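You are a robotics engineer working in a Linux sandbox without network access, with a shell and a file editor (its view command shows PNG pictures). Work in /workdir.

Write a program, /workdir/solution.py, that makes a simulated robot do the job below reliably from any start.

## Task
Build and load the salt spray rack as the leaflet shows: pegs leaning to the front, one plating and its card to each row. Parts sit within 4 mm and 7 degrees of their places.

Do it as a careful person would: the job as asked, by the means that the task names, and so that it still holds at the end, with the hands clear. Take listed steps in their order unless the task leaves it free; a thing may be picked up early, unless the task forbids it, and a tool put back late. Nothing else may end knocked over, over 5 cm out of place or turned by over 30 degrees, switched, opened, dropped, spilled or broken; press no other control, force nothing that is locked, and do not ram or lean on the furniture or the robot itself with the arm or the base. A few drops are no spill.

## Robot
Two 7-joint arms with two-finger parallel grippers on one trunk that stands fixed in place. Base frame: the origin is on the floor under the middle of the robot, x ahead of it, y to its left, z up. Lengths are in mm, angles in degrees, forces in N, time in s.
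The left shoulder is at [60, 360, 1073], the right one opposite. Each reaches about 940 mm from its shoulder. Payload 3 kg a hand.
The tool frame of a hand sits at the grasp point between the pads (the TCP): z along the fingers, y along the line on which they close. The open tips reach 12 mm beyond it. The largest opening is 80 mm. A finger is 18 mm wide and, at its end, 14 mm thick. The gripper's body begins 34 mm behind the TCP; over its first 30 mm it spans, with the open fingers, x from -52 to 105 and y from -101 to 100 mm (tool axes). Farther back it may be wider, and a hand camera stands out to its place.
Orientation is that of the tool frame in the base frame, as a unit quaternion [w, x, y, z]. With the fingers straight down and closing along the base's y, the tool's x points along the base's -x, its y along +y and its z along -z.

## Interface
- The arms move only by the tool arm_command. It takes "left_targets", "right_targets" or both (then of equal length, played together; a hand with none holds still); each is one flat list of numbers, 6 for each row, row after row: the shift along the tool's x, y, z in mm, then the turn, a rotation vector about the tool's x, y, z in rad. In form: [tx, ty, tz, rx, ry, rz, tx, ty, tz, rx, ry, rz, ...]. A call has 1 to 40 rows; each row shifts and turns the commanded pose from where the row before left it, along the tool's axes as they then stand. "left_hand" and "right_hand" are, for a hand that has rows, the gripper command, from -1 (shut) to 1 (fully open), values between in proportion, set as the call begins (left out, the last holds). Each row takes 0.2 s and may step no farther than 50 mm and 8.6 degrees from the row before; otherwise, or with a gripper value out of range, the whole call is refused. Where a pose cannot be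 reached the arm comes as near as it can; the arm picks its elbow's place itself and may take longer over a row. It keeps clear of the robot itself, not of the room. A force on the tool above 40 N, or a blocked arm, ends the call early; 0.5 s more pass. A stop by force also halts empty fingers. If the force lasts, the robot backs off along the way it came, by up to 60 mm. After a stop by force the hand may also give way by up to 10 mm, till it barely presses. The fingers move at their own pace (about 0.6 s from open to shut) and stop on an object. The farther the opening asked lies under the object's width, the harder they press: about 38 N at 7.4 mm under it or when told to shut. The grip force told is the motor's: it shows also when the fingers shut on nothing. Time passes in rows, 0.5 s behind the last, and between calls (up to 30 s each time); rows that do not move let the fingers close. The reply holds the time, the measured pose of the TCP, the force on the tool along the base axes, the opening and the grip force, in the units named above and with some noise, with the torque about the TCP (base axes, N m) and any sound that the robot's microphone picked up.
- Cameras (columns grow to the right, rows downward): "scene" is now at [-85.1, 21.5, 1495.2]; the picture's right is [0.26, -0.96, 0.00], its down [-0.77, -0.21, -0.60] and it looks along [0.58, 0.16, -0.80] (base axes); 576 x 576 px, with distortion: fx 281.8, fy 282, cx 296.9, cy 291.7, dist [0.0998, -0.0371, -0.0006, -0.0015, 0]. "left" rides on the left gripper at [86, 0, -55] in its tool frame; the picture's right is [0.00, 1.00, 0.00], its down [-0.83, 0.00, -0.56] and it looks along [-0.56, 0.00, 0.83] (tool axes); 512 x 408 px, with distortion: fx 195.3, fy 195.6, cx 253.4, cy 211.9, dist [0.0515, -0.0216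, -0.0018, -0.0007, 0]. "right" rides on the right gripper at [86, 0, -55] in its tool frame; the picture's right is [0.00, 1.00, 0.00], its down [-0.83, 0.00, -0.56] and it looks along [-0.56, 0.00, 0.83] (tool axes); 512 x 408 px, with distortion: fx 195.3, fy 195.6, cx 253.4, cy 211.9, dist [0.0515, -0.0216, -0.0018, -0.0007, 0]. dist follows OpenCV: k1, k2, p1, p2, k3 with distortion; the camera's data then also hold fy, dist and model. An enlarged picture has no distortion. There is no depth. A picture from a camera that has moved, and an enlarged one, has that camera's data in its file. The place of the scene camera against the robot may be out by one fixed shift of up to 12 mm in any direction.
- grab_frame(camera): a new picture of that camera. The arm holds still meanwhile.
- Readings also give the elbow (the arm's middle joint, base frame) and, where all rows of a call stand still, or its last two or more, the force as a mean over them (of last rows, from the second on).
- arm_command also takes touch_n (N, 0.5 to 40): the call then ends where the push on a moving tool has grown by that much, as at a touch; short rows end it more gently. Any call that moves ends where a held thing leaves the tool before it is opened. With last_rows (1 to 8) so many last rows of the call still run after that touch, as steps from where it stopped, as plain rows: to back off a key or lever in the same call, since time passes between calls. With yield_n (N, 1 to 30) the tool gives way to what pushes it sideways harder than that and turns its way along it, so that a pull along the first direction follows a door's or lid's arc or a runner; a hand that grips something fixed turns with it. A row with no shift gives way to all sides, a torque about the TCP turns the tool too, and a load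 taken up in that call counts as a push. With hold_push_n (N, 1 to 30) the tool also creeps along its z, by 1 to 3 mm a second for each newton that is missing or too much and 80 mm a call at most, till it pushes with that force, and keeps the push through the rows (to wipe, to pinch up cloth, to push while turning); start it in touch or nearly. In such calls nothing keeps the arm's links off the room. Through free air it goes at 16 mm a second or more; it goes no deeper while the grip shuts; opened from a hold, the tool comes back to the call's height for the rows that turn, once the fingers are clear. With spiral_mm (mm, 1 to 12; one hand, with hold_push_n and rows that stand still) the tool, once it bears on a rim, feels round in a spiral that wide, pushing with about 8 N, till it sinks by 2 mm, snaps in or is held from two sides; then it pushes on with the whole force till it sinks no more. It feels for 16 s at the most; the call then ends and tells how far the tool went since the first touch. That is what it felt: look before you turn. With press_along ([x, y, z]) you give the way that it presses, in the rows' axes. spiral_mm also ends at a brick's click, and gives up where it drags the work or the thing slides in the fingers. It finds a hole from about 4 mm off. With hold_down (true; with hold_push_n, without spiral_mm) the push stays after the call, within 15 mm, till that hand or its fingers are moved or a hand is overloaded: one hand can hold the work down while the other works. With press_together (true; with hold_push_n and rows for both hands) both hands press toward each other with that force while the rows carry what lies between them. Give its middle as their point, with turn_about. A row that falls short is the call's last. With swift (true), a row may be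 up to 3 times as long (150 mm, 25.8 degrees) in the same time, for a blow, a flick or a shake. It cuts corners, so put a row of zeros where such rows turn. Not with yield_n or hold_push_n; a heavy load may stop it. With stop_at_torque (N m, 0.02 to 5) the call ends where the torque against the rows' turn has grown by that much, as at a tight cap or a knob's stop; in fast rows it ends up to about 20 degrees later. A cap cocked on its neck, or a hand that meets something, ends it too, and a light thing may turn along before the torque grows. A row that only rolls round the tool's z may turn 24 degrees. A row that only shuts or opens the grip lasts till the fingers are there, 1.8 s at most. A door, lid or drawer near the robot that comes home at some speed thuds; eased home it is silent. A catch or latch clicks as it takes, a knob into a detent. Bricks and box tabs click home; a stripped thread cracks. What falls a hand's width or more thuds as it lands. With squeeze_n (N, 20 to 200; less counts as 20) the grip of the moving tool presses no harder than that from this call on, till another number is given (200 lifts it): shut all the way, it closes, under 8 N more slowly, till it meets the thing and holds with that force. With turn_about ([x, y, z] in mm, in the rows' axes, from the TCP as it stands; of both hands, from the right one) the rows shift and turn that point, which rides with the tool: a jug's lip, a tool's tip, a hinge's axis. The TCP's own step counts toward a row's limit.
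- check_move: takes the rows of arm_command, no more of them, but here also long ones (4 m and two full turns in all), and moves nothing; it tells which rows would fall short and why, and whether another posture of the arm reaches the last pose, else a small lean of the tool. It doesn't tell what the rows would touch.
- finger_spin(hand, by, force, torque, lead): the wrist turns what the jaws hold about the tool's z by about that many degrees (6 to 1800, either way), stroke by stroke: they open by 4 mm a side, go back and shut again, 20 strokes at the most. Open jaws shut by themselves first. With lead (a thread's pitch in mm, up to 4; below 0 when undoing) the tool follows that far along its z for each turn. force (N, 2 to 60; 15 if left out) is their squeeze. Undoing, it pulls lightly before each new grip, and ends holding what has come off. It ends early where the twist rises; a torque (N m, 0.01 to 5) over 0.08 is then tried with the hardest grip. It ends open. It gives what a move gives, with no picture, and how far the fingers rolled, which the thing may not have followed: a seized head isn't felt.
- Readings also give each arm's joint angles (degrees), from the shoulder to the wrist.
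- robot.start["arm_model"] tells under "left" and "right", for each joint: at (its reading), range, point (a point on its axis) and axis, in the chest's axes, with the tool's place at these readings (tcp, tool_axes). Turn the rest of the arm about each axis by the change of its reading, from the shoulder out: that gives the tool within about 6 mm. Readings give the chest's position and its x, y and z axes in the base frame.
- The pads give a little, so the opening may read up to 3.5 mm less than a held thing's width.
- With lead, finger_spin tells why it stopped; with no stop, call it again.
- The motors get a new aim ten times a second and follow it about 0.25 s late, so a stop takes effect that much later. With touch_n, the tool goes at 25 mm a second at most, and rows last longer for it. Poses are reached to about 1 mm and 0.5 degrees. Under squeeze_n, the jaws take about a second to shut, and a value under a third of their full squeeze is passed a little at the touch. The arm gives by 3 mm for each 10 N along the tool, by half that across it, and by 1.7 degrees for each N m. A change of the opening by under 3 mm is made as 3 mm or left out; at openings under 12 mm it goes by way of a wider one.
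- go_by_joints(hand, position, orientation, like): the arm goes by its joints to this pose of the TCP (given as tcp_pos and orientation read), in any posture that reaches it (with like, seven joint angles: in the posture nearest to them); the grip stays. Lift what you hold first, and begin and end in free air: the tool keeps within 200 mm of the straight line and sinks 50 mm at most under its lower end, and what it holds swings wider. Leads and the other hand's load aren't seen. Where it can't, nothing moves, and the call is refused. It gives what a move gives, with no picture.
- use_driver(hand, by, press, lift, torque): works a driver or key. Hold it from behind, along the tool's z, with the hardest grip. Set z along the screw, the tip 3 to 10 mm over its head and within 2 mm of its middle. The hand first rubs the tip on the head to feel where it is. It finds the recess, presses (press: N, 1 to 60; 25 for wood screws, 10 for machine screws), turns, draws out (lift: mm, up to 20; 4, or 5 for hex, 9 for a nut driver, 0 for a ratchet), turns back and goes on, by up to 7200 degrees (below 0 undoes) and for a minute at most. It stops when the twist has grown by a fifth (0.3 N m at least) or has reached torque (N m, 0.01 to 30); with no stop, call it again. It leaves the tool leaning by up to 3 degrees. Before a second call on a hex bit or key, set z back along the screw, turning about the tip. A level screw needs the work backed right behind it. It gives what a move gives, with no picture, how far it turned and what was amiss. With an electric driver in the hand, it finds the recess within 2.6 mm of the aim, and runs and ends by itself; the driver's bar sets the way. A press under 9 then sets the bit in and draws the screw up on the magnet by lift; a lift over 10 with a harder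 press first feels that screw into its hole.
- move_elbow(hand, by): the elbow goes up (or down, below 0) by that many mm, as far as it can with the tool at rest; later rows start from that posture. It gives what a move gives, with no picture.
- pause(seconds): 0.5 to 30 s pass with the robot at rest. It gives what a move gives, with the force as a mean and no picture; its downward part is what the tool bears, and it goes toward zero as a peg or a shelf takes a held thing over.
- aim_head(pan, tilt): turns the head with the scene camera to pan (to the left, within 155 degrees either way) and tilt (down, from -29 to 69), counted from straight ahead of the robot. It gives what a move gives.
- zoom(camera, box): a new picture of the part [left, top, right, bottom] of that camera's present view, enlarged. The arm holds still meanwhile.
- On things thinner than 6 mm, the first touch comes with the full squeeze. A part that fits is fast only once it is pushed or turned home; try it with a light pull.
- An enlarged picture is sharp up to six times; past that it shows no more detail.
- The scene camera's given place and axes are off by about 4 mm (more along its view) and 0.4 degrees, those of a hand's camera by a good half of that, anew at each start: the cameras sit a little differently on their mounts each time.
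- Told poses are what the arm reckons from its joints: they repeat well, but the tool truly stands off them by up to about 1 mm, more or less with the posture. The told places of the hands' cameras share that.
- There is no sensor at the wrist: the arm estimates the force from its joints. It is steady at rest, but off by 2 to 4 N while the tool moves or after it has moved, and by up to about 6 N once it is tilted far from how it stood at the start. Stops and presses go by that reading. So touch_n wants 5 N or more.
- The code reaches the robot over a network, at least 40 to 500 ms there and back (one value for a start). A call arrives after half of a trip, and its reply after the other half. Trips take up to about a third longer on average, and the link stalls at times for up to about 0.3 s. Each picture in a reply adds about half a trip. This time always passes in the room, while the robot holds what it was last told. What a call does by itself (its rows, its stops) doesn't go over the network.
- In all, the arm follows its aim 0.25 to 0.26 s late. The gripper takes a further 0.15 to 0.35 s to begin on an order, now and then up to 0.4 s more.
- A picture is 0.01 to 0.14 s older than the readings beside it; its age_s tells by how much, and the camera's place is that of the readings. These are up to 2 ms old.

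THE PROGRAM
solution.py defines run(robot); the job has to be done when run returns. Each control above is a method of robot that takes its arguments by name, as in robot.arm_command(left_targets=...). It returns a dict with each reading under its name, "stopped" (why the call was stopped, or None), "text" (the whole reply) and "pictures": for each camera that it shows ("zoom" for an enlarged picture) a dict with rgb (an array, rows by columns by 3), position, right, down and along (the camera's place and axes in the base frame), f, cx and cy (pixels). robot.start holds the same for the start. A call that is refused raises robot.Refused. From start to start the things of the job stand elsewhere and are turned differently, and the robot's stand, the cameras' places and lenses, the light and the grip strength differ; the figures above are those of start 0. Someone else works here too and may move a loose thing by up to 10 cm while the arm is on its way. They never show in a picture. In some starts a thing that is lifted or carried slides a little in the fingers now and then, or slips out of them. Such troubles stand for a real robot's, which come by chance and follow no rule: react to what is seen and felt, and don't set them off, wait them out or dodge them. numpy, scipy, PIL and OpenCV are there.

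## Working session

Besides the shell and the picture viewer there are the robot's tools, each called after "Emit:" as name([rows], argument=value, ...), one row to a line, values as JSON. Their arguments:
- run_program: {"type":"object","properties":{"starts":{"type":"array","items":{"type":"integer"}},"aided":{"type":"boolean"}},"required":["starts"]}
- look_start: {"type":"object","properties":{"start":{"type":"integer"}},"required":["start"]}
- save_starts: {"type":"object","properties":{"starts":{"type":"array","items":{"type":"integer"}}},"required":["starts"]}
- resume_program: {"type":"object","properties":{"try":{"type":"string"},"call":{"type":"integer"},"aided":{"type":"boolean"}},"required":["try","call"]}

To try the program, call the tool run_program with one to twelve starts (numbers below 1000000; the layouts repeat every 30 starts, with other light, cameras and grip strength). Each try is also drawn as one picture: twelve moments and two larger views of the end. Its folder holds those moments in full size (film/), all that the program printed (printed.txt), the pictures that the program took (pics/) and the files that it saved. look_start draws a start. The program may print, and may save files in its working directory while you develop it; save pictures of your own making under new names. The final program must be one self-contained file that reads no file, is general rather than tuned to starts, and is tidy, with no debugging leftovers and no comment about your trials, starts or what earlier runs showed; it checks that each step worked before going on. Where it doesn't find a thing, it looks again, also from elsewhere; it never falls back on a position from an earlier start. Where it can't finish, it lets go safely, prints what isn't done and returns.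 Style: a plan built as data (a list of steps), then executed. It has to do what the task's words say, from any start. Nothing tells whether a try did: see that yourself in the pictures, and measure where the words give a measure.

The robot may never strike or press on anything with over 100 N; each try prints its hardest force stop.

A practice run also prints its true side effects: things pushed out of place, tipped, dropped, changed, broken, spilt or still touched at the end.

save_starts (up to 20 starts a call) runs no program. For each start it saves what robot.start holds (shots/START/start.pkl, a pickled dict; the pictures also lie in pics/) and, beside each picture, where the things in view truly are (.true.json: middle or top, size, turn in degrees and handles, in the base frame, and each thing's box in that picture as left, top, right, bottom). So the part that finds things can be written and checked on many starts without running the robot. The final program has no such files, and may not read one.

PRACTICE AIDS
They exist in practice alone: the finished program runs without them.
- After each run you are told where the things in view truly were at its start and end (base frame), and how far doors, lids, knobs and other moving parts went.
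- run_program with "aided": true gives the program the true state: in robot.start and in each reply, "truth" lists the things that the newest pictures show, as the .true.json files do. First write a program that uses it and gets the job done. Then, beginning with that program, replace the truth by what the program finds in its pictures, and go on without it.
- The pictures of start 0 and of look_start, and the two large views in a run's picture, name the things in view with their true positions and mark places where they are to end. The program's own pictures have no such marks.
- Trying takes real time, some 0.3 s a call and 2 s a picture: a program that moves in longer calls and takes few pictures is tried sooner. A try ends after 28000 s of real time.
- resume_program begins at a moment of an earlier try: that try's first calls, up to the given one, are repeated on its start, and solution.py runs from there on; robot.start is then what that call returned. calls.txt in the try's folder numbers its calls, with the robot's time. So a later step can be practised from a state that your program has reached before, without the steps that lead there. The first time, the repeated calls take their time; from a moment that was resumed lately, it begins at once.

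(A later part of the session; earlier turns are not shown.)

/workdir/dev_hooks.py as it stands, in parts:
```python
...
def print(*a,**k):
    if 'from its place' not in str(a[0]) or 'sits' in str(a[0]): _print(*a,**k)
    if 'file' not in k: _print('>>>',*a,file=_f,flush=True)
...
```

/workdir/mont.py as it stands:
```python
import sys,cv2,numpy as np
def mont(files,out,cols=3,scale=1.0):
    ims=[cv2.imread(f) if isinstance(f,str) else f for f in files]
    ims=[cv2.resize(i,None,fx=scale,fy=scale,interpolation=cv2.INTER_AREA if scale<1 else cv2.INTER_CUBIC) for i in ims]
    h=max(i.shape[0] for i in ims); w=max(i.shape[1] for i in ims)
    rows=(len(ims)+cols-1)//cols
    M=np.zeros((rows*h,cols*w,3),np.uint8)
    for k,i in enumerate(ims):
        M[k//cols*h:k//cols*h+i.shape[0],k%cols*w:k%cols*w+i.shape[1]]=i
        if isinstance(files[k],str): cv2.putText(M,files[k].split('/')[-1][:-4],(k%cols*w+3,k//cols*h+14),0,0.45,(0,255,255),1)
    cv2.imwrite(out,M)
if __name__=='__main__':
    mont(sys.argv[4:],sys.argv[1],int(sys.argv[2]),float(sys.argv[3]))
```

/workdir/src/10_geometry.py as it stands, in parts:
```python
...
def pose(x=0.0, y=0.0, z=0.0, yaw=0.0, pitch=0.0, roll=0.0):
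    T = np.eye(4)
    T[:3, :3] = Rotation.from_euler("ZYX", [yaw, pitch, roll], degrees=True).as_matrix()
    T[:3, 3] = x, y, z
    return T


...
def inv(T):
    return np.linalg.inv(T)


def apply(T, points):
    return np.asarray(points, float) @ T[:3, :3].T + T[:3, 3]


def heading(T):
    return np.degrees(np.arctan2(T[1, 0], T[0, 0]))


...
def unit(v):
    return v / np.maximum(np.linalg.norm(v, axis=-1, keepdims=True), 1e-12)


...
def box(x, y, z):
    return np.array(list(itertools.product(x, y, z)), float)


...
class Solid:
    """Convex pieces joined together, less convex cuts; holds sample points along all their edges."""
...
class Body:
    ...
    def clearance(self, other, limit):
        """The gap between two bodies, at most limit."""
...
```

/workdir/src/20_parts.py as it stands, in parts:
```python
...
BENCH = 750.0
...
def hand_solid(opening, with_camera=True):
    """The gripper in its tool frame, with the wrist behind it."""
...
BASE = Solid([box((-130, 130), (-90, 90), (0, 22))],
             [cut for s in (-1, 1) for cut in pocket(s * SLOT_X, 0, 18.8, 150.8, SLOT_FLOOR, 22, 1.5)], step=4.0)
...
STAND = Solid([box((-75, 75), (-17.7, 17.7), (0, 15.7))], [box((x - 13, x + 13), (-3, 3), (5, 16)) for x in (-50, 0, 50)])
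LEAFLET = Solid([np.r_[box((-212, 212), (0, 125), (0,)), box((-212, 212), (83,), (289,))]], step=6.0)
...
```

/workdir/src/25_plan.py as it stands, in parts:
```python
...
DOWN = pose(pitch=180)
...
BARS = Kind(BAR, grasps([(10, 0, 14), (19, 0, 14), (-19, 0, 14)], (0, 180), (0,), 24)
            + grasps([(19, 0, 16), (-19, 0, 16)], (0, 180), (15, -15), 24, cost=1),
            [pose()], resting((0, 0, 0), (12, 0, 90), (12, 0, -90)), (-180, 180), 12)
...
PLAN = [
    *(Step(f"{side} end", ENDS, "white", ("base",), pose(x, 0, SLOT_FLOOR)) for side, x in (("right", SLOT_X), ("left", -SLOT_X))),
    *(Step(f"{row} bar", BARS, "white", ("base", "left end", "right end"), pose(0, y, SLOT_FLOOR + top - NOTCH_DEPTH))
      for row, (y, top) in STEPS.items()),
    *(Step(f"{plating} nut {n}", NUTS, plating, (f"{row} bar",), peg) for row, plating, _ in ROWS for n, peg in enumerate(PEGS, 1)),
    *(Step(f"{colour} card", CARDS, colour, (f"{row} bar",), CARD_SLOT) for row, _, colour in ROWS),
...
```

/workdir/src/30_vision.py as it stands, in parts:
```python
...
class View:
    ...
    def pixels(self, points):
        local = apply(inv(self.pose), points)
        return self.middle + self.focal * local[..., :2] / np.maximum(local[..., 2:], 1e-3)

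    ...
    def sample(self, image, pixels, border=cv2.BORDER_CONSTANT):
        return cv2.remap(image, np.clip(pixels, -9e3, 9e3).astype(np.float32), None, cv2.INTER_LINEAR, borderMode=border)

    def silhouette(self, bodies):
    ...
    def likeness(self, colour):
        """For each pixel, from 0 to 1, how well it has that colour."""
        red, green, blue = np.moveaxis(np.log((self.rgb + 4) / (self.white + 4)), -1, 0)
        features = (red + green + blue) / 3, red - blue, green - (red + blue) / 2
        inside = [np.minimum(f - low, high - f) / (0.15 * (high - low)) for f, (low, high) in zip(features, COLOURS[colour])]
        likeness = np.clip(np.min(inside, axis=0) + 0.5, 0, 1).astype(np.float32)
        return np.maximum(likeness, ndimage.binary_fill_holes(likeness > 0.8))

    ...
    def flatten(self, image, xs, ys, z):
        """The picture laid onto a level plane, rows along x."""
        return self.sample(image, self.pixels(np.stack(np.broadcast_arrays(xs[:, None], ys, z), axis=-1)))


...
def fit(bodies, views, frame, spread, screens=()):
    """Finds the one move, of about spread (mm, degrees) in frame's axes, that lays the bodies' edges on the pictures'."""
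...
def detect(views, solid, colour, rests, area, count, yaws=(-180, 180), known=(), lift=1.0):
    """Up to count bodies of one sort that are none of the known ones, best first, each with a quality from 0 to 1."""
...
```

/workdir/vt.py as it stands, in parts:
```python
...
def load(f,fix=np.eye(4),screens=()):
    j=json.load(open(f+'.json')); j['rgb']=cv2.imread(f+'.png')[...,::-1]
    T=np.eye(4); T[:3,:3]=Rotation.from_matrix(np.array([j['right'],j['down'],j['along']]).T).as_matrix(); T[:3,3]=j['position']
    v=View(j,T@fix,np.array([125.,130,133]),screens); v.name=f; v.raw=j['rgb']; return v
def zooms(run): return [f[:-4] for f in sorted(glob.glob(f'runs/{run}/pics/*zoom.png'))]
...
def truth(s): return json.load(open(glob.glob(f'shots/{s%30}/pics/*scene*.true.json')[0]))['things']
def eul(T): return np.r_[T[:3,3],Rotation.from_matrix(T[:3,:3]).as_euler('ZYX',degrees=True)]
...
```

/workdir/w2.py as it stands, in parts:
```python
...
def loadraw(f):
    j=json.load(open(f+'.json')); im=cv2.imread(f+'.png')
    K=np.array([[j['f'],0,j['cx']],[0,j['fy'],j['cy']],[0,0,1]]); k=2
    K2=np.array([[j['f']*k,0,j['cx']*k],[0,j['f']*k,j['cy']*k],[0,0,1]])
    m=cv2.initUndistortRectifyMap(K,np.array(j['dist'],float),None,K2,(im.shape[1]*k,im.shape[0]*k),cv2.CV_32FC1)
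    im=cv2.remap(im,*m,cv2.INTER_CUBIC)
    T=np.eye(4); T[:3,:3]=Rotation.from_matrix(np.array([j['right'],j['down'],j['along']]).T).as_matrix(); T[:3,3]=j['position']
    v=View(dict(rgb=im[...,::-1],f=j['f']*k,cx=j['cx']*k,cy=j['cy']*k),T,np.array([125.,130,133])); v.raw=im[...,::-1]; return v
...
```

View /workdir/pics/m.png

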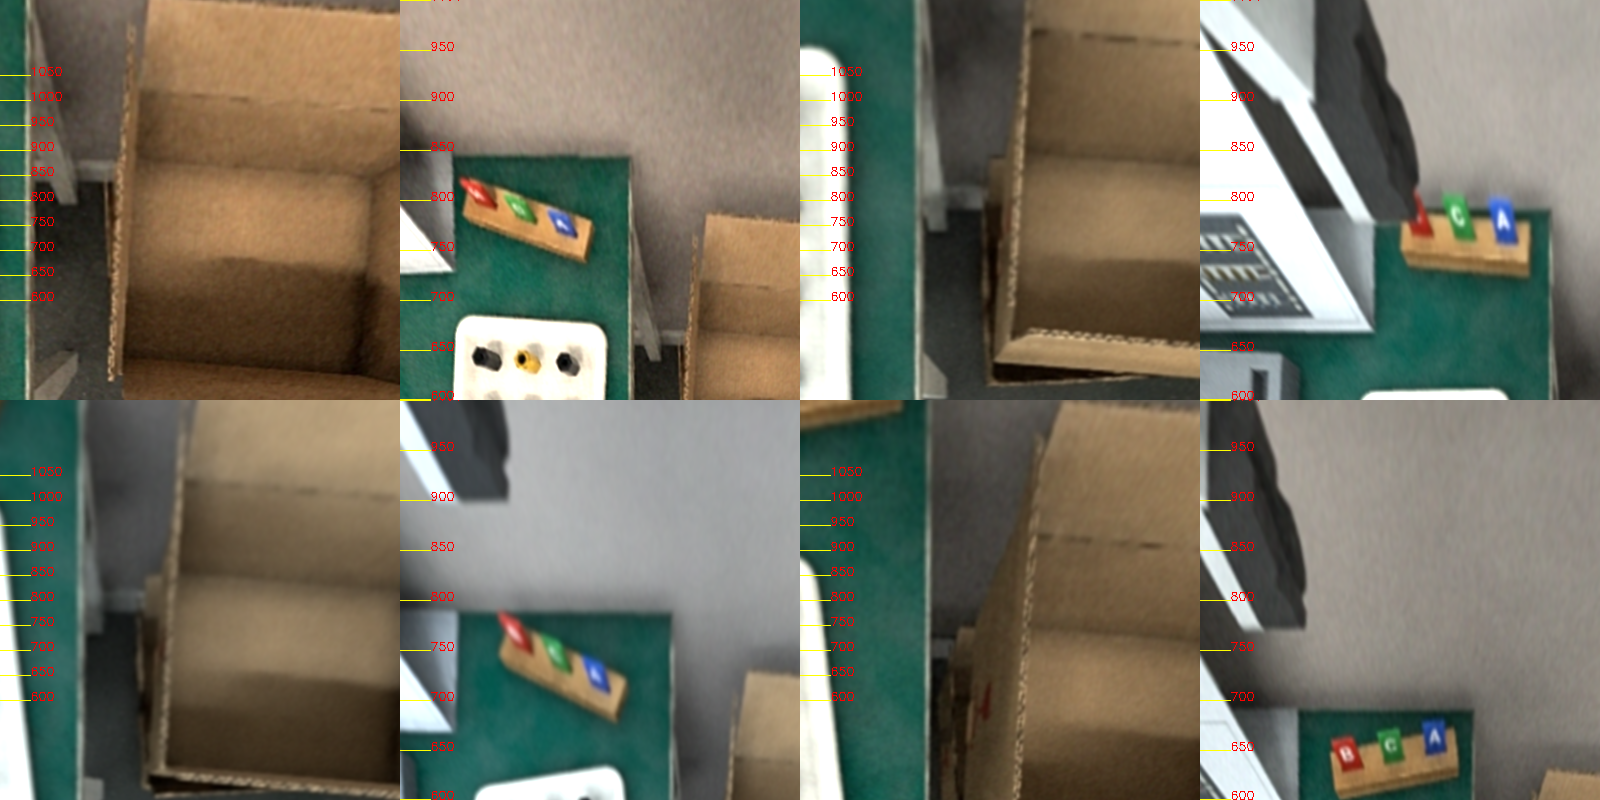

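```bash
cd /workdir && cat > w3.py <<'E'
__name__='x'
exec(open('w2.py').read())
W={}
for s in range(30):
    t=truth(s); v=loadraw(f'shots/{s}/pics/000_scene')
    P=lambda x: pose(*x['centre'][:2],x['foot_top_z'][0],x['yaw'])
    tb=Body(BASE,P([x for x in t if 'base' in x['name']][0]))
    r=fit([tb],[v],tb.pose,(8,8,6,.2,.2,.4)); v.pose=inv(r.move)@v.pose; v.eye=v.pose[:3,3]
    v.white=np.median(v.rgb[v.silhouette([tb])],0)
    x,y=tb.pose[:2,3]
    d=detect([v],LEAFLET,'paper',[pose(z=BENCH)],((x+130,x+300),(y-200,y+200)),1,(-105,-75))
    xs, ys = np.arange(100, 1000, 1.0), np.arange(-600, 900, 3.0)
    green = v.flatten(v.likeness("bench"), xs, ys, BENCH) > 0.5
    area = tuple(axis[np.flatnonzero(counts > 0.2 * counts.max())[[0, -1]]] for axis, counts in ((xs, green.sum(1)), (ys, green.sum(0))))
    L=d[0][1].pose if d else None
    print(s,f'{r.support:.2f}',eul(tb.pose)[[0,1,3]],f'{d[0][0]:.2f}' if d else None,eul(L)[[0,1,3]] if d else None,eul(L)[:2]-[x,y] if d else None,area[0],area[1],area[0][1]-L[0,3] if d else None)
    W[s]=dict(leaflet=L,area=area,things=[(x['name'],P(x)) for x in t])
pickle.dump(W,open('worlds.pkl','wb'))
E
python3 w3.py
```

```text
0 0.94 [446. 163. -86.] 0.81 [572.07 143.48 -88.26] [126.07 -19.52] [254. 688.] [-285.  612.] 115.93020237711107
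1 0.79 [599. 284. -85.] 0.68 [727.61 238.45 -86.28] [128.61 -45.55] [406. 837.] [-183.  897.] 109.38899109269187
2 0.87 [500. 180. -89.] 0.57 [598.6  203.41 -99.57] [98.6  23.41] [305. 738.] [-234.  663.] 139.4029462718695
3 0.86 [548. 104. -92.] 0.61 [668.84  85.33 -85.63] [120.84 -18.67] [353. 783.] [-333.  753.] 114.16236767658779
4 0.88 [539. 204. -85.] 0.83 [675.02 244.19 -90.53] [136.02  40.19] [354. 790.] [-234.  849.] 114.97708128236604
5 0.95 [443. 208. -86.] 0.69 [564.83 196.26 -88.49] [121.83 -11.74] [254. 689.] [-237.  852.] 124.16675843706139
6 0.95 [484. 116. -93.] 0.89 [623.9  128.92 -90.23] [139.9   12.92] [302. 744.] [-285.  807.] 120.09790451192089
7 0.83 [457. 260. -91.] 0.72 [574.52 290.99 -88.61] [117.52  30.99] [255. 690.] [-135.  771.] 115.47817493371804
8 0.90 [442. 232. -86.] 0.78 [569.96 189.91 -88.53] [127.96 -42.09] [254. 689.] [-237.  852.] 119.04053353308302
9 0.83 [443. 269. -90.] 0.84 [575.3  275.22 -89.9 ] [132.3    6.22] [255. 691.] [-186.  702.] 115.69700360415402
10 0.88 [589. 134. -88.] 0.66 [730.36 128.3  -85.42] [141.36  -5.7 ] [405. 839.] [-282.  897.] 108.63933627857875
11 0.90 [600. 169. -86.] 0.71 [723.4  200.5  -89.09] [123.4  31.5] [404. 837.] [-234.  855.] 113.59797598821058
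12 0.80 [497. 272. -95.] 0.59 [619.36 283.95 -82.26] [122.36  11.95] [305. 741.] [-135.  753.] 121.64456472738902
13 0.80 [539. 262. -96.] 0.61 [667.26 232.   -89.81] [128.26 -30.  ] [355. 786.] [-186.  897.] 118.7392546479723
14 0.82 [603. 212. -94.] 0.66 [728.86 187.68 -85.57] [125.86 -24.32] [403. 835.] [-237.  852.] 106.14267911832462
15 0.80 [490. 280. -92.] 0.82 [619.57 291.43 -89.92] [129.57  11.43] [305. 736.] [-135.  765.] 116.43095656702508
16 0.90 [587. 191. -86.] 0.67 [724.58 204.47 -89.  ] [137.58  13.47] [405. 836.] [-234.  852.] 111.4213341088905
17 0.90 [447.  68. -91.] 0.75 [562.57  98.96 -90.51] [115.57  30.96] [254. 690.] [-336.  753.] 127.43400218956083
18 0.90 [551. 182. -85.] 0.82 [675.66 167.82 -88.65] [124.66 -14.18] [355. 789.] [-282.  804.] 113.34328770438844
19 0.86 [559. 199. -90.] 0.72 [674.76 236.19 -89.28] [115.76  37.19] [351. 786.] [-234.  897.] 111.24260256280752
20 0.84 [537. 131. -96.] 0.53 [663.6  107.12 -79.72] [126.6  -23.88] [354. 786.] [-333.  753.] 122.39561846467564
21 0.85 [541. 255. -85.] 0.67 [676.37 241.78 -86.63] [135.37 -13.22] [354. 783.] [-183.  897.] 106.63269209563043
22 0.85 [446. 137. -94.] 0.65 [571.25 130.89 -88.21] [125.25  -6.11] [255. 687.] [-282.  804.] 115.753837044502
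23 0.89 [458.  82. -88.] 0.61 [573.27  84.69 -84.87] [115.27   2.69] [254. 690.] [-336.  753.] 116.72597056642599
24 0.83 [530. 157. -89.] 0.80 [663.47 195.51 -90.17] [133.47  38.51] [354. 785.] [-285.  804.] 121.53455819835904
25 0.86 [443. 131. -83.] 0.70 [572.23 165.79 -88.68] [129.23  34.79] [255. 688.] [-282.  804.] 115.77122349578872
26 0.87 [556. 158. -92.] 0.76 [671.14 141.63 -89.69] [115.14 -16.37] [352. 778.] [-285.  798.] 106.8641338183752
27 0.87 [594. 248. -82.] 0.71 [726.04 225.43 -87.89] [132.04 -22.57] [405. 836.] [-186.  897.] 109.9643370315182
28 0.88 [437. 145. -93.] 0.71 [570.43 140.28 -88.65] [133.43  -4.72] [254. 681.] [-285.  798.] 110.5727224931992
29 0.88 [533. 202. -88.] 0.63 [680.42 195.22 -85.38] [147.42  -6.78] [354. 790.] [-237.  852.] 109.57916441066686
```

```bash
cd /workdir && for d in runs/01[1-3]_*; do echo "== $d lifts $(grep -c 'take/go' $d/log.txt)"; grep -n -B1 -A1 "left the tool" $d/log.txt | cut -c1-210 | sed 's/err \[[^]]*\]//; s/q \[[^]]*\]//' | grep -v '^--'; done 2>/dev/null | head -90
```

```text
== runs/011_start0 lifts 3
75-152s l carry_out/take/grip 1 [481.7 436.8 765.6]  w 23.5 33.0 F [1.0, 0.9, 1.1]  
76:154s l carry_out/take/go 3 [481.8 436.7 831. ]  w 15.0 0.1 F [-0.4, 0.0, -0.3]  stopped in row 3 (left hand): the held thing left the tool; the
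77-Traceback (most recent call last):
== runs/012_start0 lifts 22
121-209s l carry_out/take/grip 1 [388.3 354.5 766.1]  w 23.8 31.7 F [-1.0, 0.0, 8.3]  
122:210s l carry_out/take/go 3 [388.4 353.5 829.8]  w 15.5 0.1 F [2.1, 1.1, -0.3]  stopped in row 3 (left hand): the held thing left the tool; the 
123->>> back bar: the part slipped out of the fingers
153-252s l carry_out/take/grip 1 [482.  -91.  780.2]  w 16.5 35.4 F [0.0, -0.6, 0.7]  
154:253s l carry_out/take/go 3 [481.8 -89.7 846.4]  w 7.2 0.0 F [0.2, 1.2, -1.5]  stopped in row 3 (left hand): the held thing left the tool; t
155->>> black nut 1: the part slipped out of the fingers
205-316s l carry_out/take/grip 1 [ 327.9 -125.8  781.8]  w 16.5 35.9 F [-0.2, 0.5, 0.3]  
206:318s l carry_out/take/go 3 [ 328.  -125.6  846.1]  w 7.2 0.1 F [0.4, 0.6, -0.3]  stopped in row 3 (left hand): the held thing left the too
207->>> black nut 3: the part slipped out of the fingers
297-430s l carry_out/take/grip 1 [ 423.5 -181.6  781.6]  w 16.5 35.9 F [0.8, 0.4, 0.0]  
298:432s l carry_out/take/go 3 [ 423.5 -181.9  846.5]  w 7.2 0.1 F [0.4, 0.8, -0.4]  stopped in row 3 (left hand): the held thing left the too
299->>> gold nut 3: the part slipped out of the fingers
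== runs/012_start1 lifts 4
== runs/012_start2 lifts 20
== runs/012_start3 lifts 5
== runs/013_start1 lifts 13
== runs/013_start3 lifts 20
335-356s r carry_out/take/grip 1 [ 462.7 -250.6  781.1]  w 16.8 25.1 F [0.5, 0.1, -0.5]  
336:357s r carry_out/take/go 3 [ 462.5 -250.5  845.7]  w 7.3 0.1 F [2.1, 0.9, 0.5]  stopped in row 3 (right hand): the held thing left the tool; t
337->>> gold nut 4: the part slipped out of the fingers
== runs/013_start4 lifts 20
234-299s l carry_out/take/grip 1 [ 584.2 -140.9  780.8]  w 16.8 32.0 F [0.2, 0.2, 1.5]  
235:301s l carry_out/take/go 3 [ 583.4 -141.   846.3]  w 7.0 0.0 F [1.0, 0.5, 0.9]  stopped in row 3 (left hand): the held thing left the tool;
236->>> black nut 4: the part slipped out of the fingers
423-490s r carry_out/take/go 3 [472.3 -60.4 845.8]  w 16.8 31.7 F [-0.3, -0.9, -2.0]  
424:491s r insert/travel/go 13 [469.4  15.1 902.3]  w 7.0 0.0 F [-1.8, -1.2, -1.3]  stopped in row 5 (right hand): the held thing left th
425->>> silver nut 1: the part slipped out of the fingers
== runs/013_start5 lifts 1
== runs/013_start6 lifts 3
35-79s l carry_out/take/grip 1 [347.6  83.6 802.9]  w 17.9 36.4 F [-0.6, 0.6, 0.0]  
36:80s l carry_out/take/go 3 [346.8  84.1 867.9]  w 9.1 0.0 F [-0.9, 1.8, 0.3]  stopped in row 3 (left hand): the held thing left the tool; the 
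37->>> right end: the part slipped out of the fingers
47-98s l carry_out/take/grip 1 [349.   81.1 803.7]  w 17.9 40.7 F [-0.4, 1.2, 1.9]  
48:99s l carry_out/take/go 3 [349.3  80.8 869. ]  w 8.0 0.0 F [-0.2, 1.0, -0.6]  stopped in row 3 (left hand): the held thing left the tool; the
49->>> right end: the part slipped out of the fingers
== runs/013_start7 lifts 20
== runs/013_start8 lifts 13
== runs/013_start9 lifts 2
104-132s r raise_elbow [291.9 341.3 868.3] elbow [212.1, -133.9, 1253.2] [190.9, -126.0, 1258.9]  
105:135s r insert/travel/go 14 [456.6 373.1 878.3]  w 9.8 0.1 F [0.7, -1.2, 0.8]  stopped in row 14 (right hand): the held thing left the tool; 
106->>> left end: the part slipped out of the fingers
```

```bash
cd /workdir && cat > w4.py <<'E'
__name__='x'
exec(open('w2.py').read())
# flattened hand views at bench level round the leaflet's corners and the tray
ims=[]
for s in (1,4,6,9):
    for side in ('left','right'):
        v=loadraw(f'shots/{s}/pics/000_{side}')
        W=pickle.load(open('worlds.pkl','rb'))[s]; L=W['leaflet']
        x0,y0=L[0,3],L[1,3]
        xs=np.arange(x0+150,x0-350,-1.25); ys=np.arange(y0+280,y0-480,-1.25)
        im=np.ascontiguousarray(np.clip(v.flatten(v.rgb,xs,ys,750)[...,::-1]*1.2,0,255).astype(np.uint8))
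        for x in (0,110):
            for y in (-212,212):
                cv2.drawMarker(im,(int((280-y)/1.25),int((150-x)/1.25)),(0,0,255),cv2.MARKER_CROSS,9,1)
        ims.append(im)
mont(ims,'pics/m.png',2)
E
python3 w4.py
```

```text
(no output)
```

View /workdir/pics/m.png

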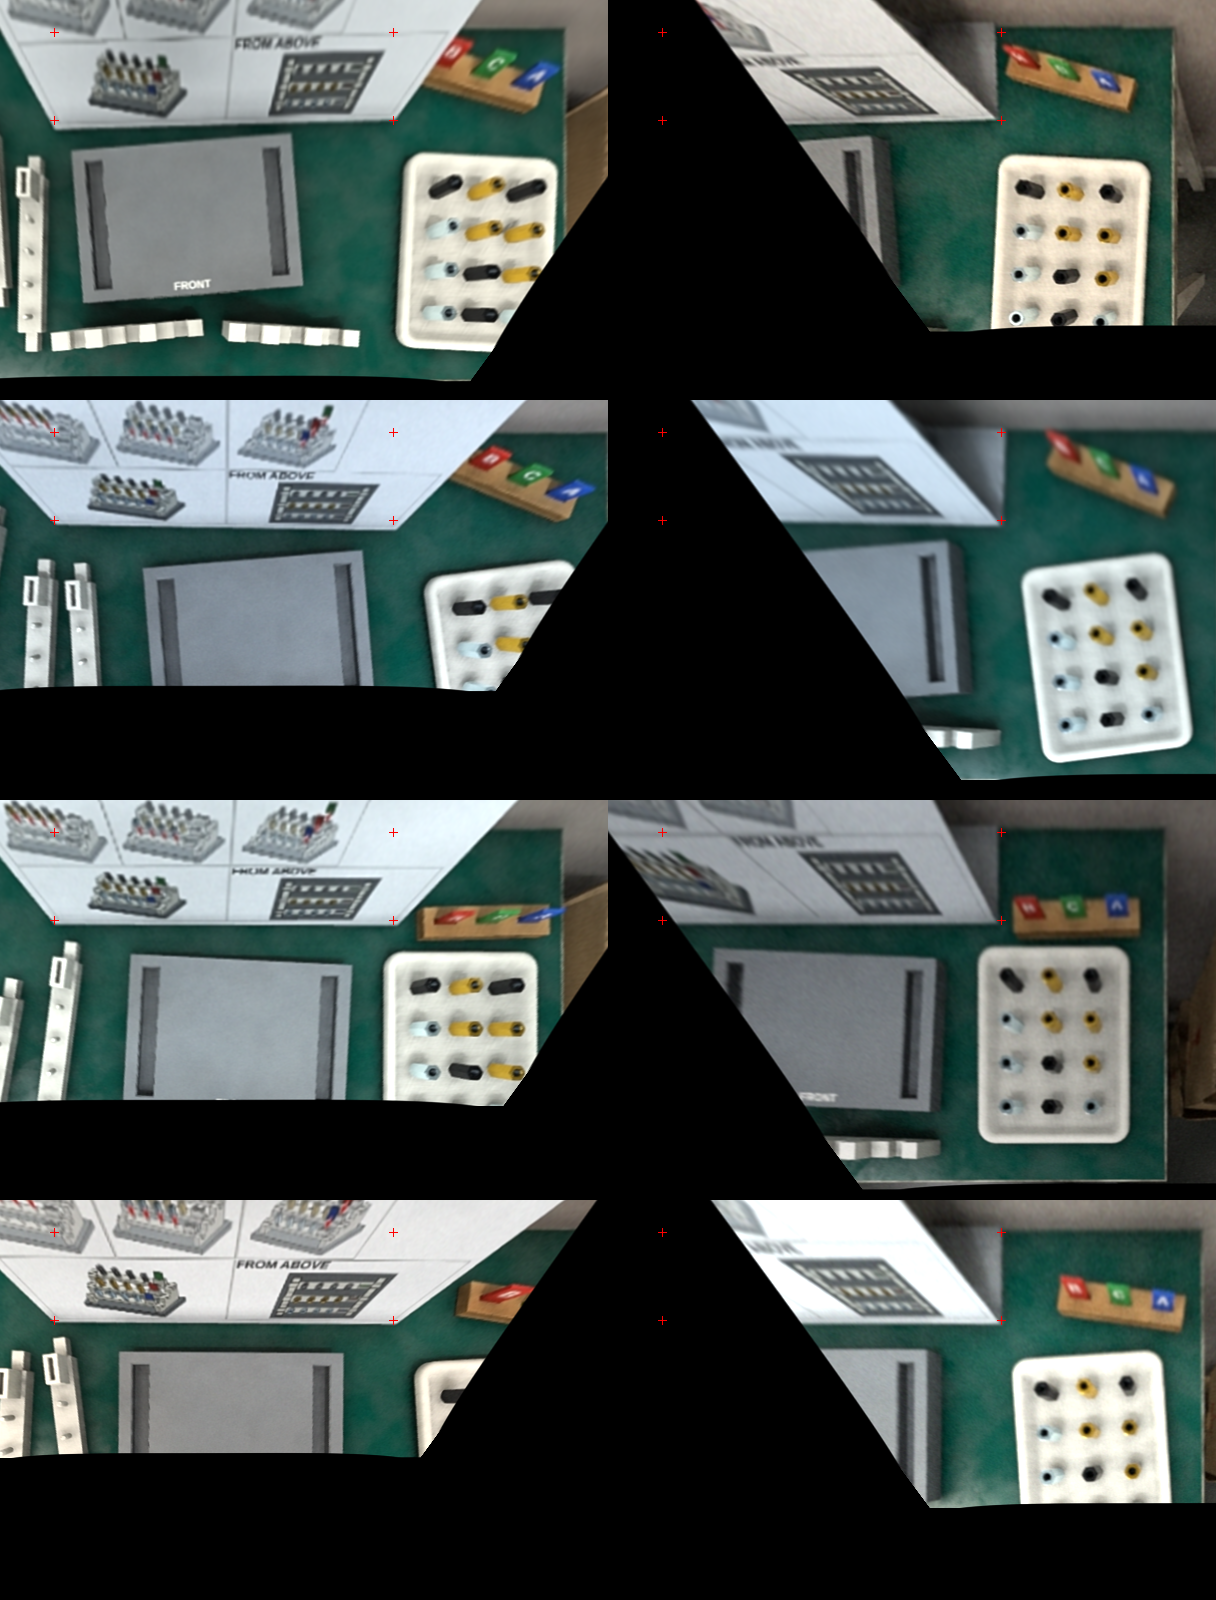

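```bash
cd /workdir && grep -n "confirm\|review" runs/013_start4/log.txt | grep -n "nut" | sed -n '1,60p' | cut -c1-100 | tail -25; ls runs/013_start4/pics/*zoom.png | wc -l; grep -n "detect nut" runs/013_start4/log.txt | cut -c1-150
```

```text
1:238:  fit#101 review nut [ 0.3  1.6 -0.5  0.  -0.  -0.2] sup 0.86 f 307
2:240:  fit#102 review nut [-0.1  1.3 -0.7  0.   0.  -3.9] sup 0.89 f 307
3:242:  fit#103 review nut [ 0.   1.5 -0.6  0.   0.   0.9] sup 0.77 f 307
4:244:  fit#104 review nut [ 0.   1.3 -0.5 -0.   0.  -3.8] sup 0.86 f 307
5:246:  fit#105 review nut [-0.3  1.7 -0.6  0.   0.1  1.3] sup 0.82 f 307
6:260:  fit#106 review nut [-1.9 -0.3 -0.4 -0.  -0.   5. ] sup 0.64 f 255
7:262:  fit#107 review nut [-2.   0.7 -0.5 -0.  -0.   0.5] sup 0.85 f 255
8:264:  fit#108 review nut [-1.9  0.6 -0.3  0.  -0.1  6.2] sup 0.72 f 255
9:266:  fit#109 review nut [-1.8  0.5 -0.3  0.  -0.   1.1] sup 0.73 f 255
10:268:  fit#110 review nut [-2.1 -0.  -0.5 -0.   0.  -5.2] sup 0.75 f 255
11:270:  fit#111 review nut [-2.4  0.5 -0.1 -0.   0.   0. ] sup 0.57 f 255
12:272:  fit#112 review nut [-1.7  0.3 -0.2 -0.  -0.  -1.7] sup 0.70 f 255
13:274:  fit#113 review nut [ 4.5 -1.8  0.2 -0.  -0.   4.5] sup 0.45 f 255
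14:427:  fit#176 review nut [ 2.2 -1.3 -0.6  0.   0.  -1.3] sup 0.74 f 307
169
21:  detect nut black 4 ['0.83[ 583.4 -142.3  752.9   43.3   -0.1   -0. ]', '0.82[ 477.7 -108.1  752.8   39.3   -0.    -0. ]', '0.81[ 427.9 -114.7  75
22:  detect nut gold 4 ['0.86[ 484.  -155.9  752.9   38.3   -0.     0. ]', '0.78[ 527.3 -101.3  753.1   42.2   -0.1    0. ]', '0.76[ 533.8 -149.3  752
23:  detect nut silver 4 ['0.87[ 434.7 -162.6  753.1   39.5   -0.    -0. ]', '0.85[422.3 -66.9 753.   41.8  -0.1   0. ]', '0.84[471.9 -60.3 753.1  41.
248:  detect nut black 1 ['0.66[ 585.3 -133.   752.8  125.7   -0.    -0. ]'] 1.5s
252:  detect nut black 4 ['0.79[ 585.  -134.9  752.9   55.7    0.    -0. ]'] 0.5s
253:  detect nut gold 4 ['0.81[ 484.  -155.9  752.9   38.4   -0.     0. ]', '0.78[ 533.7 -149.2  753.    38.8   -0.     0. ]', '0.77[ 527.4 -101.3  75
254:  detect nut silver 4 ['0.88[ 434.4 -162.4  753.1   40.1    0.     0. ]', '0.84[422.5 -66.9 753.   41.6  -0.1  -0. ]', '0.79[471.9 -60.5 752.9  45
275:  detect nut silver 1 ['0.65[ 527.1  -51.7  753.2 -147.8    0.    -0. ]'] 1.1s
280:  detect nut silver 1 ['0.51[368.4 369.2 753.1 -32.6  -0.    0. ]'] 1.5s
283:  detect nut silver 1 ['0.48[367.1 526.6 752.7 -62.6   0.   -0. ]'] 1.4s
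286:  detect nut silver 1 ['0.49[361.8 791.  760.1  -1.9  -0.   90. ]'] 1.5s
429:  detect nut silver 1 ['0.89[497.2 -69.9 760.1 169.6  -0.   90. ]', '0.80[522.2 -55.1 752.7 -28.4  -0.   -0. ]'] 1.1s
528:  detect nut silver 4 [] 0.6s
533:  detect nut silver 1 ['0.52[ 363.2  722.8  760.6 -176.2   -0.    90. ]'] 1.0s
535:  detect nut silver 1 ['0.49[388.2 554.5 760.  -49.7   0.   90. ]'] 0.9s
537:  detect nut silver 1 [] 1.0s
539:  detect nut silver 1 ['0.89[500.8 -38.1 759.9 -10.3   0.   90. ]'] 0.9s
```

```bash
cd /workdir && python3 - <<'E'
exec(open('vt.py').read())
for r in ('013_start4','013_start1','012_start0'):
  for f in zooms(r):
    j=json.load(open(f+'.json'))
    if j['f']<400 and j['position'][1]<50 and j['position'][2]<1300: print(f,j['position'],j['f'],j['along'])
E
```

```text
runs/013_start4/pics/196_zoom [582.1, -50.9, 1068.7] 306.9 [-0.004, -0.5581, -0.8297]
runs/013_start4/pics/206_zoom [463.2, -33.5, 1148.6] 254.9 [0.5623, 0.0019, -0.827]
runs/013_start4/pics/319_zoom [467.8, -69.7, 1068.5] 306.6 [0.0005, 0.5616, -0.8274]
runs/013_start4/pics/401_zoom [459.5, -35.4, 1149.6] 253.8 [0.5595, 0.0048, -0.8288]
runs/012_start0/pics/028_zoom [321.1, -133.9, 1169.9] 245.8 [0.2338, -0.23, -0.9447]
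runs/012_start0/pics/148_zoom [483.1, -2.8, 1069.2] 305.8 [-0.0042, -0.5639, -0.8258]
runs/012_start0/pics/192_zoom [329.0, -38.5, 1068.1] 303.6 [0.0028, -0.5664, -0.8241]
runs/012_start0/pics/268_zoom [424.0, -94.1, 1068.2] 305.0 [0.0002, -0.5648, -0.8253]
runs/012_start0/pics/306_zoom [322.7, -18.2, 1069.0] 256.5 [0.232, -0.2358, -0.9437]
```

```bash
cd /workdir && python3 mont.py pics/m.png 2 1.5 runs/013_start4/pics/{196,206,319}_zoom.png runs/012_start0/pics/268_zoom.png
```

```text
(no output)
```

View /workdir/pics/m.png

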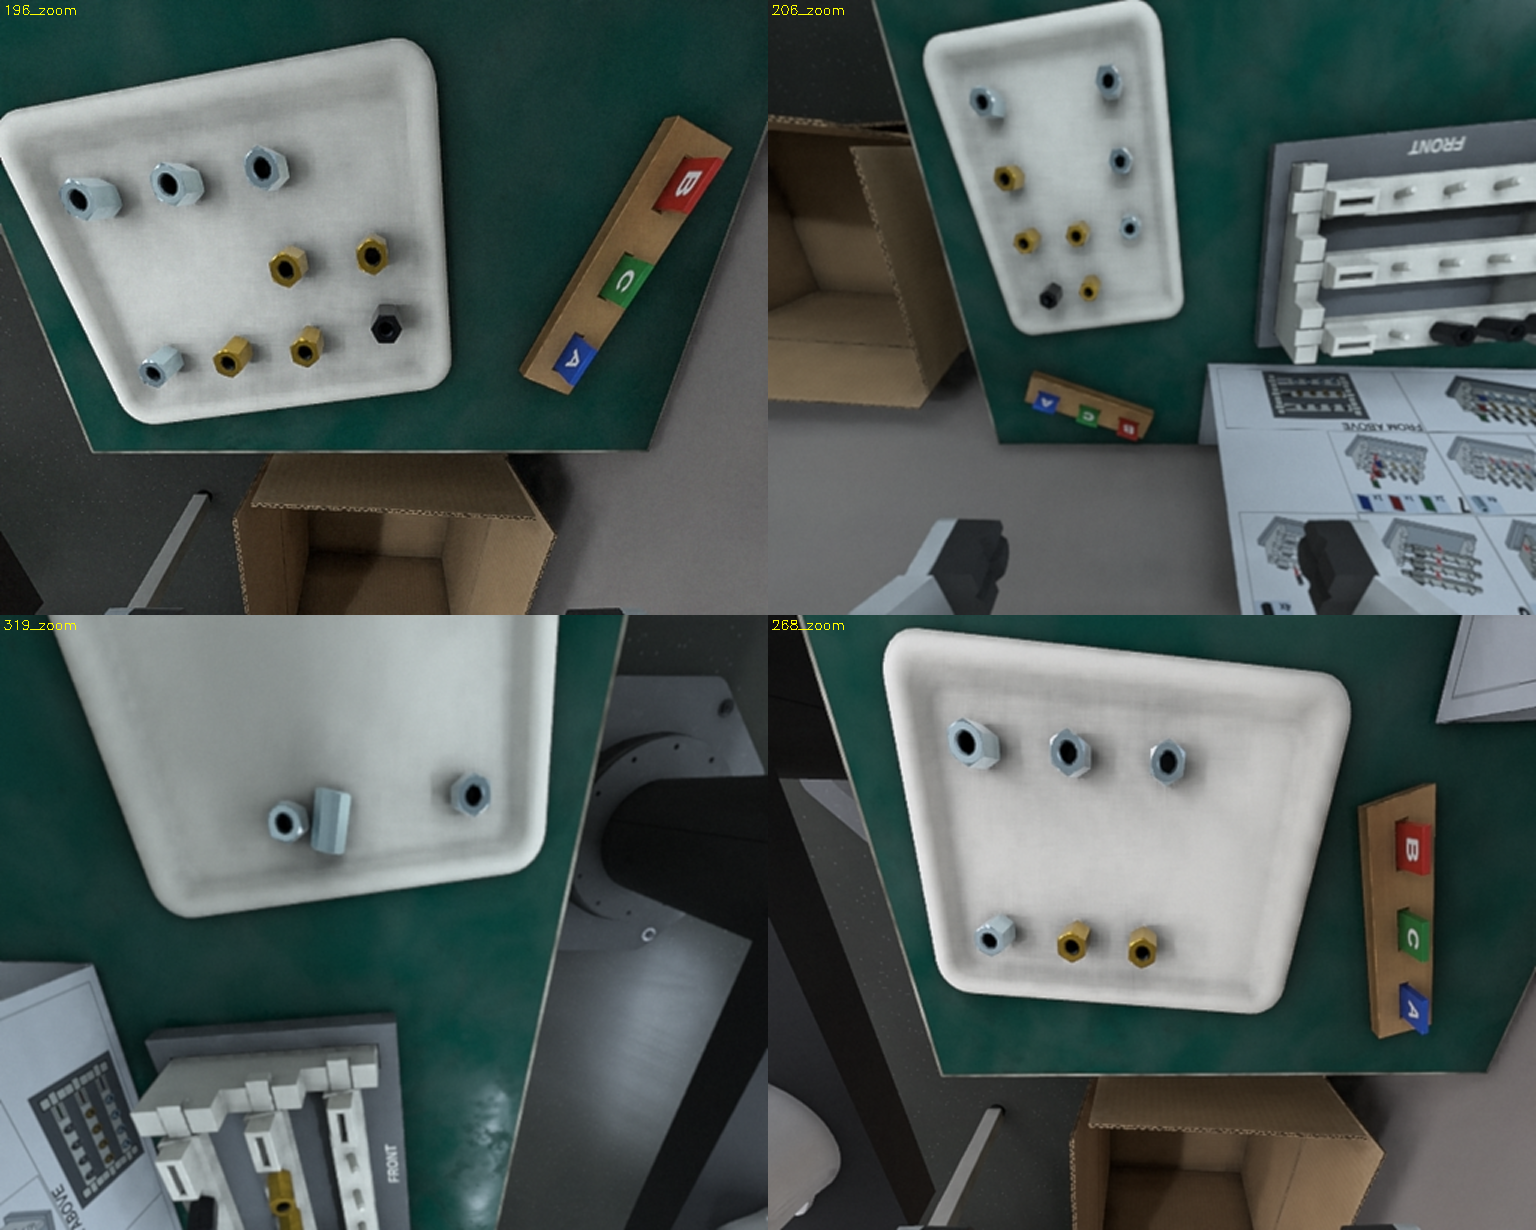

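```bash
cd /workdir && cat > w5.py <<'E'
exec(open('vt.py').read())
from scipy.optimize import least_squares
def outline(v):
    g=v.likeness('bench'); lum=v.rgb.min(2)
    m=(lum>95).astype(np.uint8); m=ndimage.binary_fill_holes(ndimage.binary_opening(m,iterations=3))
    lab,n=ndimage.label(m); q=v.pixels(np.array([c0[0],c0[1],753.])); k=lab[int(np.clip(q[1],0,407)),int(np.clip(q[0],0,511))]
    c=max(cv2.findContours((lab==k).astype(np.uint8),cv2.RETR_EXTERNAL,cv2.CHAIN_APPROX_NONE)[0],key=len)[:,0].astype(float)
    c=c[(c>2).all(1)&(c<[509,405]).all(1)]
    return unit(np.c_[c-v.middle,np.full(len(c),v.focal)])@v.pose[:3,:3].T
for run,ids,c0 in (('013_start4',(196,206,319,401),(503,-105,8)),('012_start0',(28,148,192,268,306),(402,-130,-4))):
    V=[load(f'runs/{run}/pics/{i:03d}_zoom') for i in ids]; R=[outline(v) for v in V]
    def res(p):
        out=[]
        for v,r in zip(V,R):
            P=v.eye+r*((750+p[5]-v.eye[2])/r[:,2:]); q=np.abs(apply(inv(pose(p[0],p[1],0,p[2])),P)[:,:2])-[p[3]/2-p[6],p[4]/2-p[6]]
            out.append(np.linalg.norm(np.maximum(q,0),axis=1)+np.minimum(q.max(1),0)-p[6])
        return np.concatenate(out)
    s=least_squares(res,[*c0,235,180,12,15],loss='cauchy'); print(s.x,np.median(abs(s.fun)))
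    v=V[0]; T=pose(s.x[0],s.x[1],0,s.x[2]); ims=[]
    for v in V[:3]:
      for z in (753,750+s.x[5]):
        X,Y=np.meshgrid(np.arange(130,-130,-.5),np.arange(105,-105,-.5),indexing='ij')
        im=np.clip((v.sample(v.rgb,v.pixels(apply(T,np.stack([X,Y,X*0+z],-1))))[...,::-1]-110)*2.5,0,255).astype(np.uint8)
        for k in range(0,520,20): im[k,205:215]=(0,0,255)
        for k in range(10,420,20): im[255:265,k]=(0,0,255)
        ims.append(im)
    if run[2]=='3': mont(ims[:4],'pics/m.png',4,0.9)
E
python3 w5.py
```

```text
[ 500.78 -103.63    7.47  236.34  180.32   11.67   20.92] 0.6034435847980664
[ 402.64 -130.69   -4.68  235.14  180.85   14.44   20.14] 0.31068585397217774
```

View /workdir/pics/m.png

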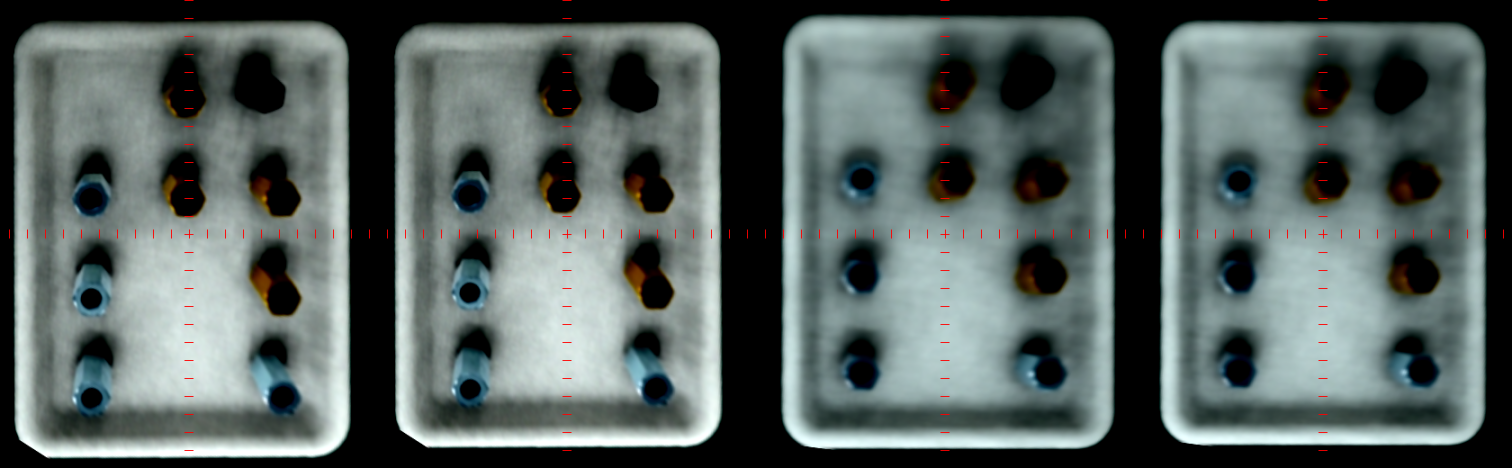

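```bash
cd /workdir && cat > w6.py <<'E'
exec(open('vt.py').read())
W=pickle.load(open('worlds.pkl','rb'))
def world(s):
    w=W[s]; L=w['leaflet']; base=[T for n,T in w['things'] if 'base' in n][0]
    foot=572+51.7*round((w['area'][0][0]-254)/50.3)
    y=L[1,3] if s not in (2,12,20) else base[1,3]-10
    leaf=Body(LEAFLET,pose(foot,y,750,-90)); wall=Body(Solid([box((0,300),(-1500,1500),(0,2000))],step=500),pose(foot+128))
    red=[T for n,T in w['things'] if 'red' in n][0]; blue=[T for n,T in w['things'] if 'blue' in n][0]
    mid=(red+blue)/2; stand=Body(STAND,pose(*mid[:2,3],750,heading(red)))
    return base,leaf,wall,red,blue,stand
if __name__=='__main__':
  top=Body(Solid([box((100,1500),(-1500,1500),(-60,0))],step=500),pose(z=750))
  for s in range(30):
    base,leaf,wall,red,blue,stand=world(s)
    def room(tool,w,obs): 
        h=Body(hand_solid(round(w+7)),tool); return min(h.clearance(o,30) for o in obs)
    bar=base@PLAN[4].seat
    rb=max(room(bar@g.pose,24,[leaf]) for g in BARS.grasps)
    out=[]
    for skews,w in (((0,),24),((10,-10),24),((20,-20),24),((30,-30),23),((40,-40),21),((90,),4)):
        best=max((room(red@pose(0,0,39,yaw+sk)@DOWN@pose(pitch=p),w,[leaf,wall])-abs(p)*1e-3,p) for sk in skews for yaw in (90,-90) for p in (0,15,-15,30,-30,45,-45,60,-60) if top.clearance(Body(hand_solid(31),red@pose(0,0,39,yaw+sk)@DOWN@pose(pitch=p)),30)>15)
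        out.append('%4.0f/%-3d'%best)
    print('%2d'%s,'bar %3.0f'%rb,' red rel',(red[:2,3]-leaf.pose[:2,3]+[0,212]).round(),'%4.0f'%(heading(red)+90),*out)
E
python3 w6.py
```

```text
 0 bar  17  red rel [ -4. -55.]   18   19/-15   23/30    24/60    27/-30   30/60    15/-15
 1 bar  19  red rel [ 59. -46.]  -16  -41/60   -25/60   -12/60    -3/60     4/60   -19/60 
 2 bar  12  red rel [ 28. -28.]   19   -4/-30   -3/60    -3/-30   -1/-30    2/60   -14/15 
 3 bar  16  red rel [ 76. -62.]   -4  -35/60   -23/60   -11/60    -0/60    10/60   -46/60 
 4 bar  27  red rel [ 68. -93.]  -22  -13/0    -13/0     -9/60    -2/60     8/60   -22/60 
 5 bar  19  red rel [ 70. -51.]  -13  -42/0    -31/0    -18/60    -8/60     1/60   -33/60 
 6 bar  29  red rel [ -3. -48.]    2   18/45    17/60    15/60    18/60    20/60    24/60 
 7 bar   4  red rel [  9. -65.]   20   28/45    28/60    24/60    29/60    30/-30    5/-15
 8 bar  20  red rel [ 51. -72.]    9    3/60    14/60    22/60    30/60    19/60   -24/15 
 9 bar  17  red rel [  26. -102.]   -8    5/60    17/60    30/60    30/45    30/-15    7/60 
10 bar  26  red rel [ 10. -64.]    0   23/60    27/60    28/45    25/-30   23/60    16/-15
11 bar  18  red rel [ 17. -80.]   31   30/30    30/-15   30/-30   30/45    26/60     2/0  
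12 bar  18  red rel [ 10. -44.]   -1   12/60    13/60    11/-15    9/-30   12/-30   17/60 
13 bar  28  red rel [  1. -45.]   -1   15/60    13/60    10/-15   14/60    17/45    23/60 
14 bar  15  red rel [-10. -52.]   24   21/60    24/60    28/-30   29/-30   30/60    13/-30
15 bar  22  red rel [ -7. -66.]   12   30/30    30/60    29/60    30/-30   30/-30   24/15 
16 bar  30  red rel [ 28. -59.]   -3    9/60    18/60    18/60    26/60    25/60     2/60 
17 bar  13  red rel [ -8. -79.]   10   30/15    30/15    30/-15   30/-30   30/-15   26/-15
18 bar  16  red rel [-11. -72.]    2   30/60    30/30    30/-15   30/-30   30/-30   30/30 
19 bar   5  red rel [-14. -67.]   10   30/30    30/60    30/45    30/-30   30/-30   30/15 
20 bar  30  red rel [   4. -100.]   -6   24/60    30/45    30/30    30/15    30/0     28/60 
21 bar  25  red rel [ 50. -69.]  -21  -33/0    -24/60    -8/60     4/60    13/60    -5/60 
22 bar  17  red rel [ 33. -56.]   21   17/60    24/60    23/60    20/60    20/60   -11/0  
23 bar   3  red rel [ 50. -61.]  -12  -26/60   -10/60     2/60    10/60    19/60   -14/60 
24 bar  30  red rel [  20. -118.]   22   30/30    30/-15   30/15    30/30    30/60    12/15 
25 bar  21  red rel [ 56. -68.]  -32  -25/0    -19/0    -22/15   -16/60    -3/60     1/60 
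26 bar   8  red rel [ 67. -54.]    2  -21/60    -9/60    -0/60     9/60    13/60   -40/30 
27 bar  26  red rel [ 41. -61.]   -1   -0/60    10/60    18/60    22/60    28/60   -14/60 
28 bar  24  red rel [ 64. -68.]    9   -8/60     3/60    13/60    20/60     6/60   -37/15 
29 bar  30  red rel [ -8. -79.]    9   30/15    30/15    30/-15   30/-30   30/-15   27/15 
```

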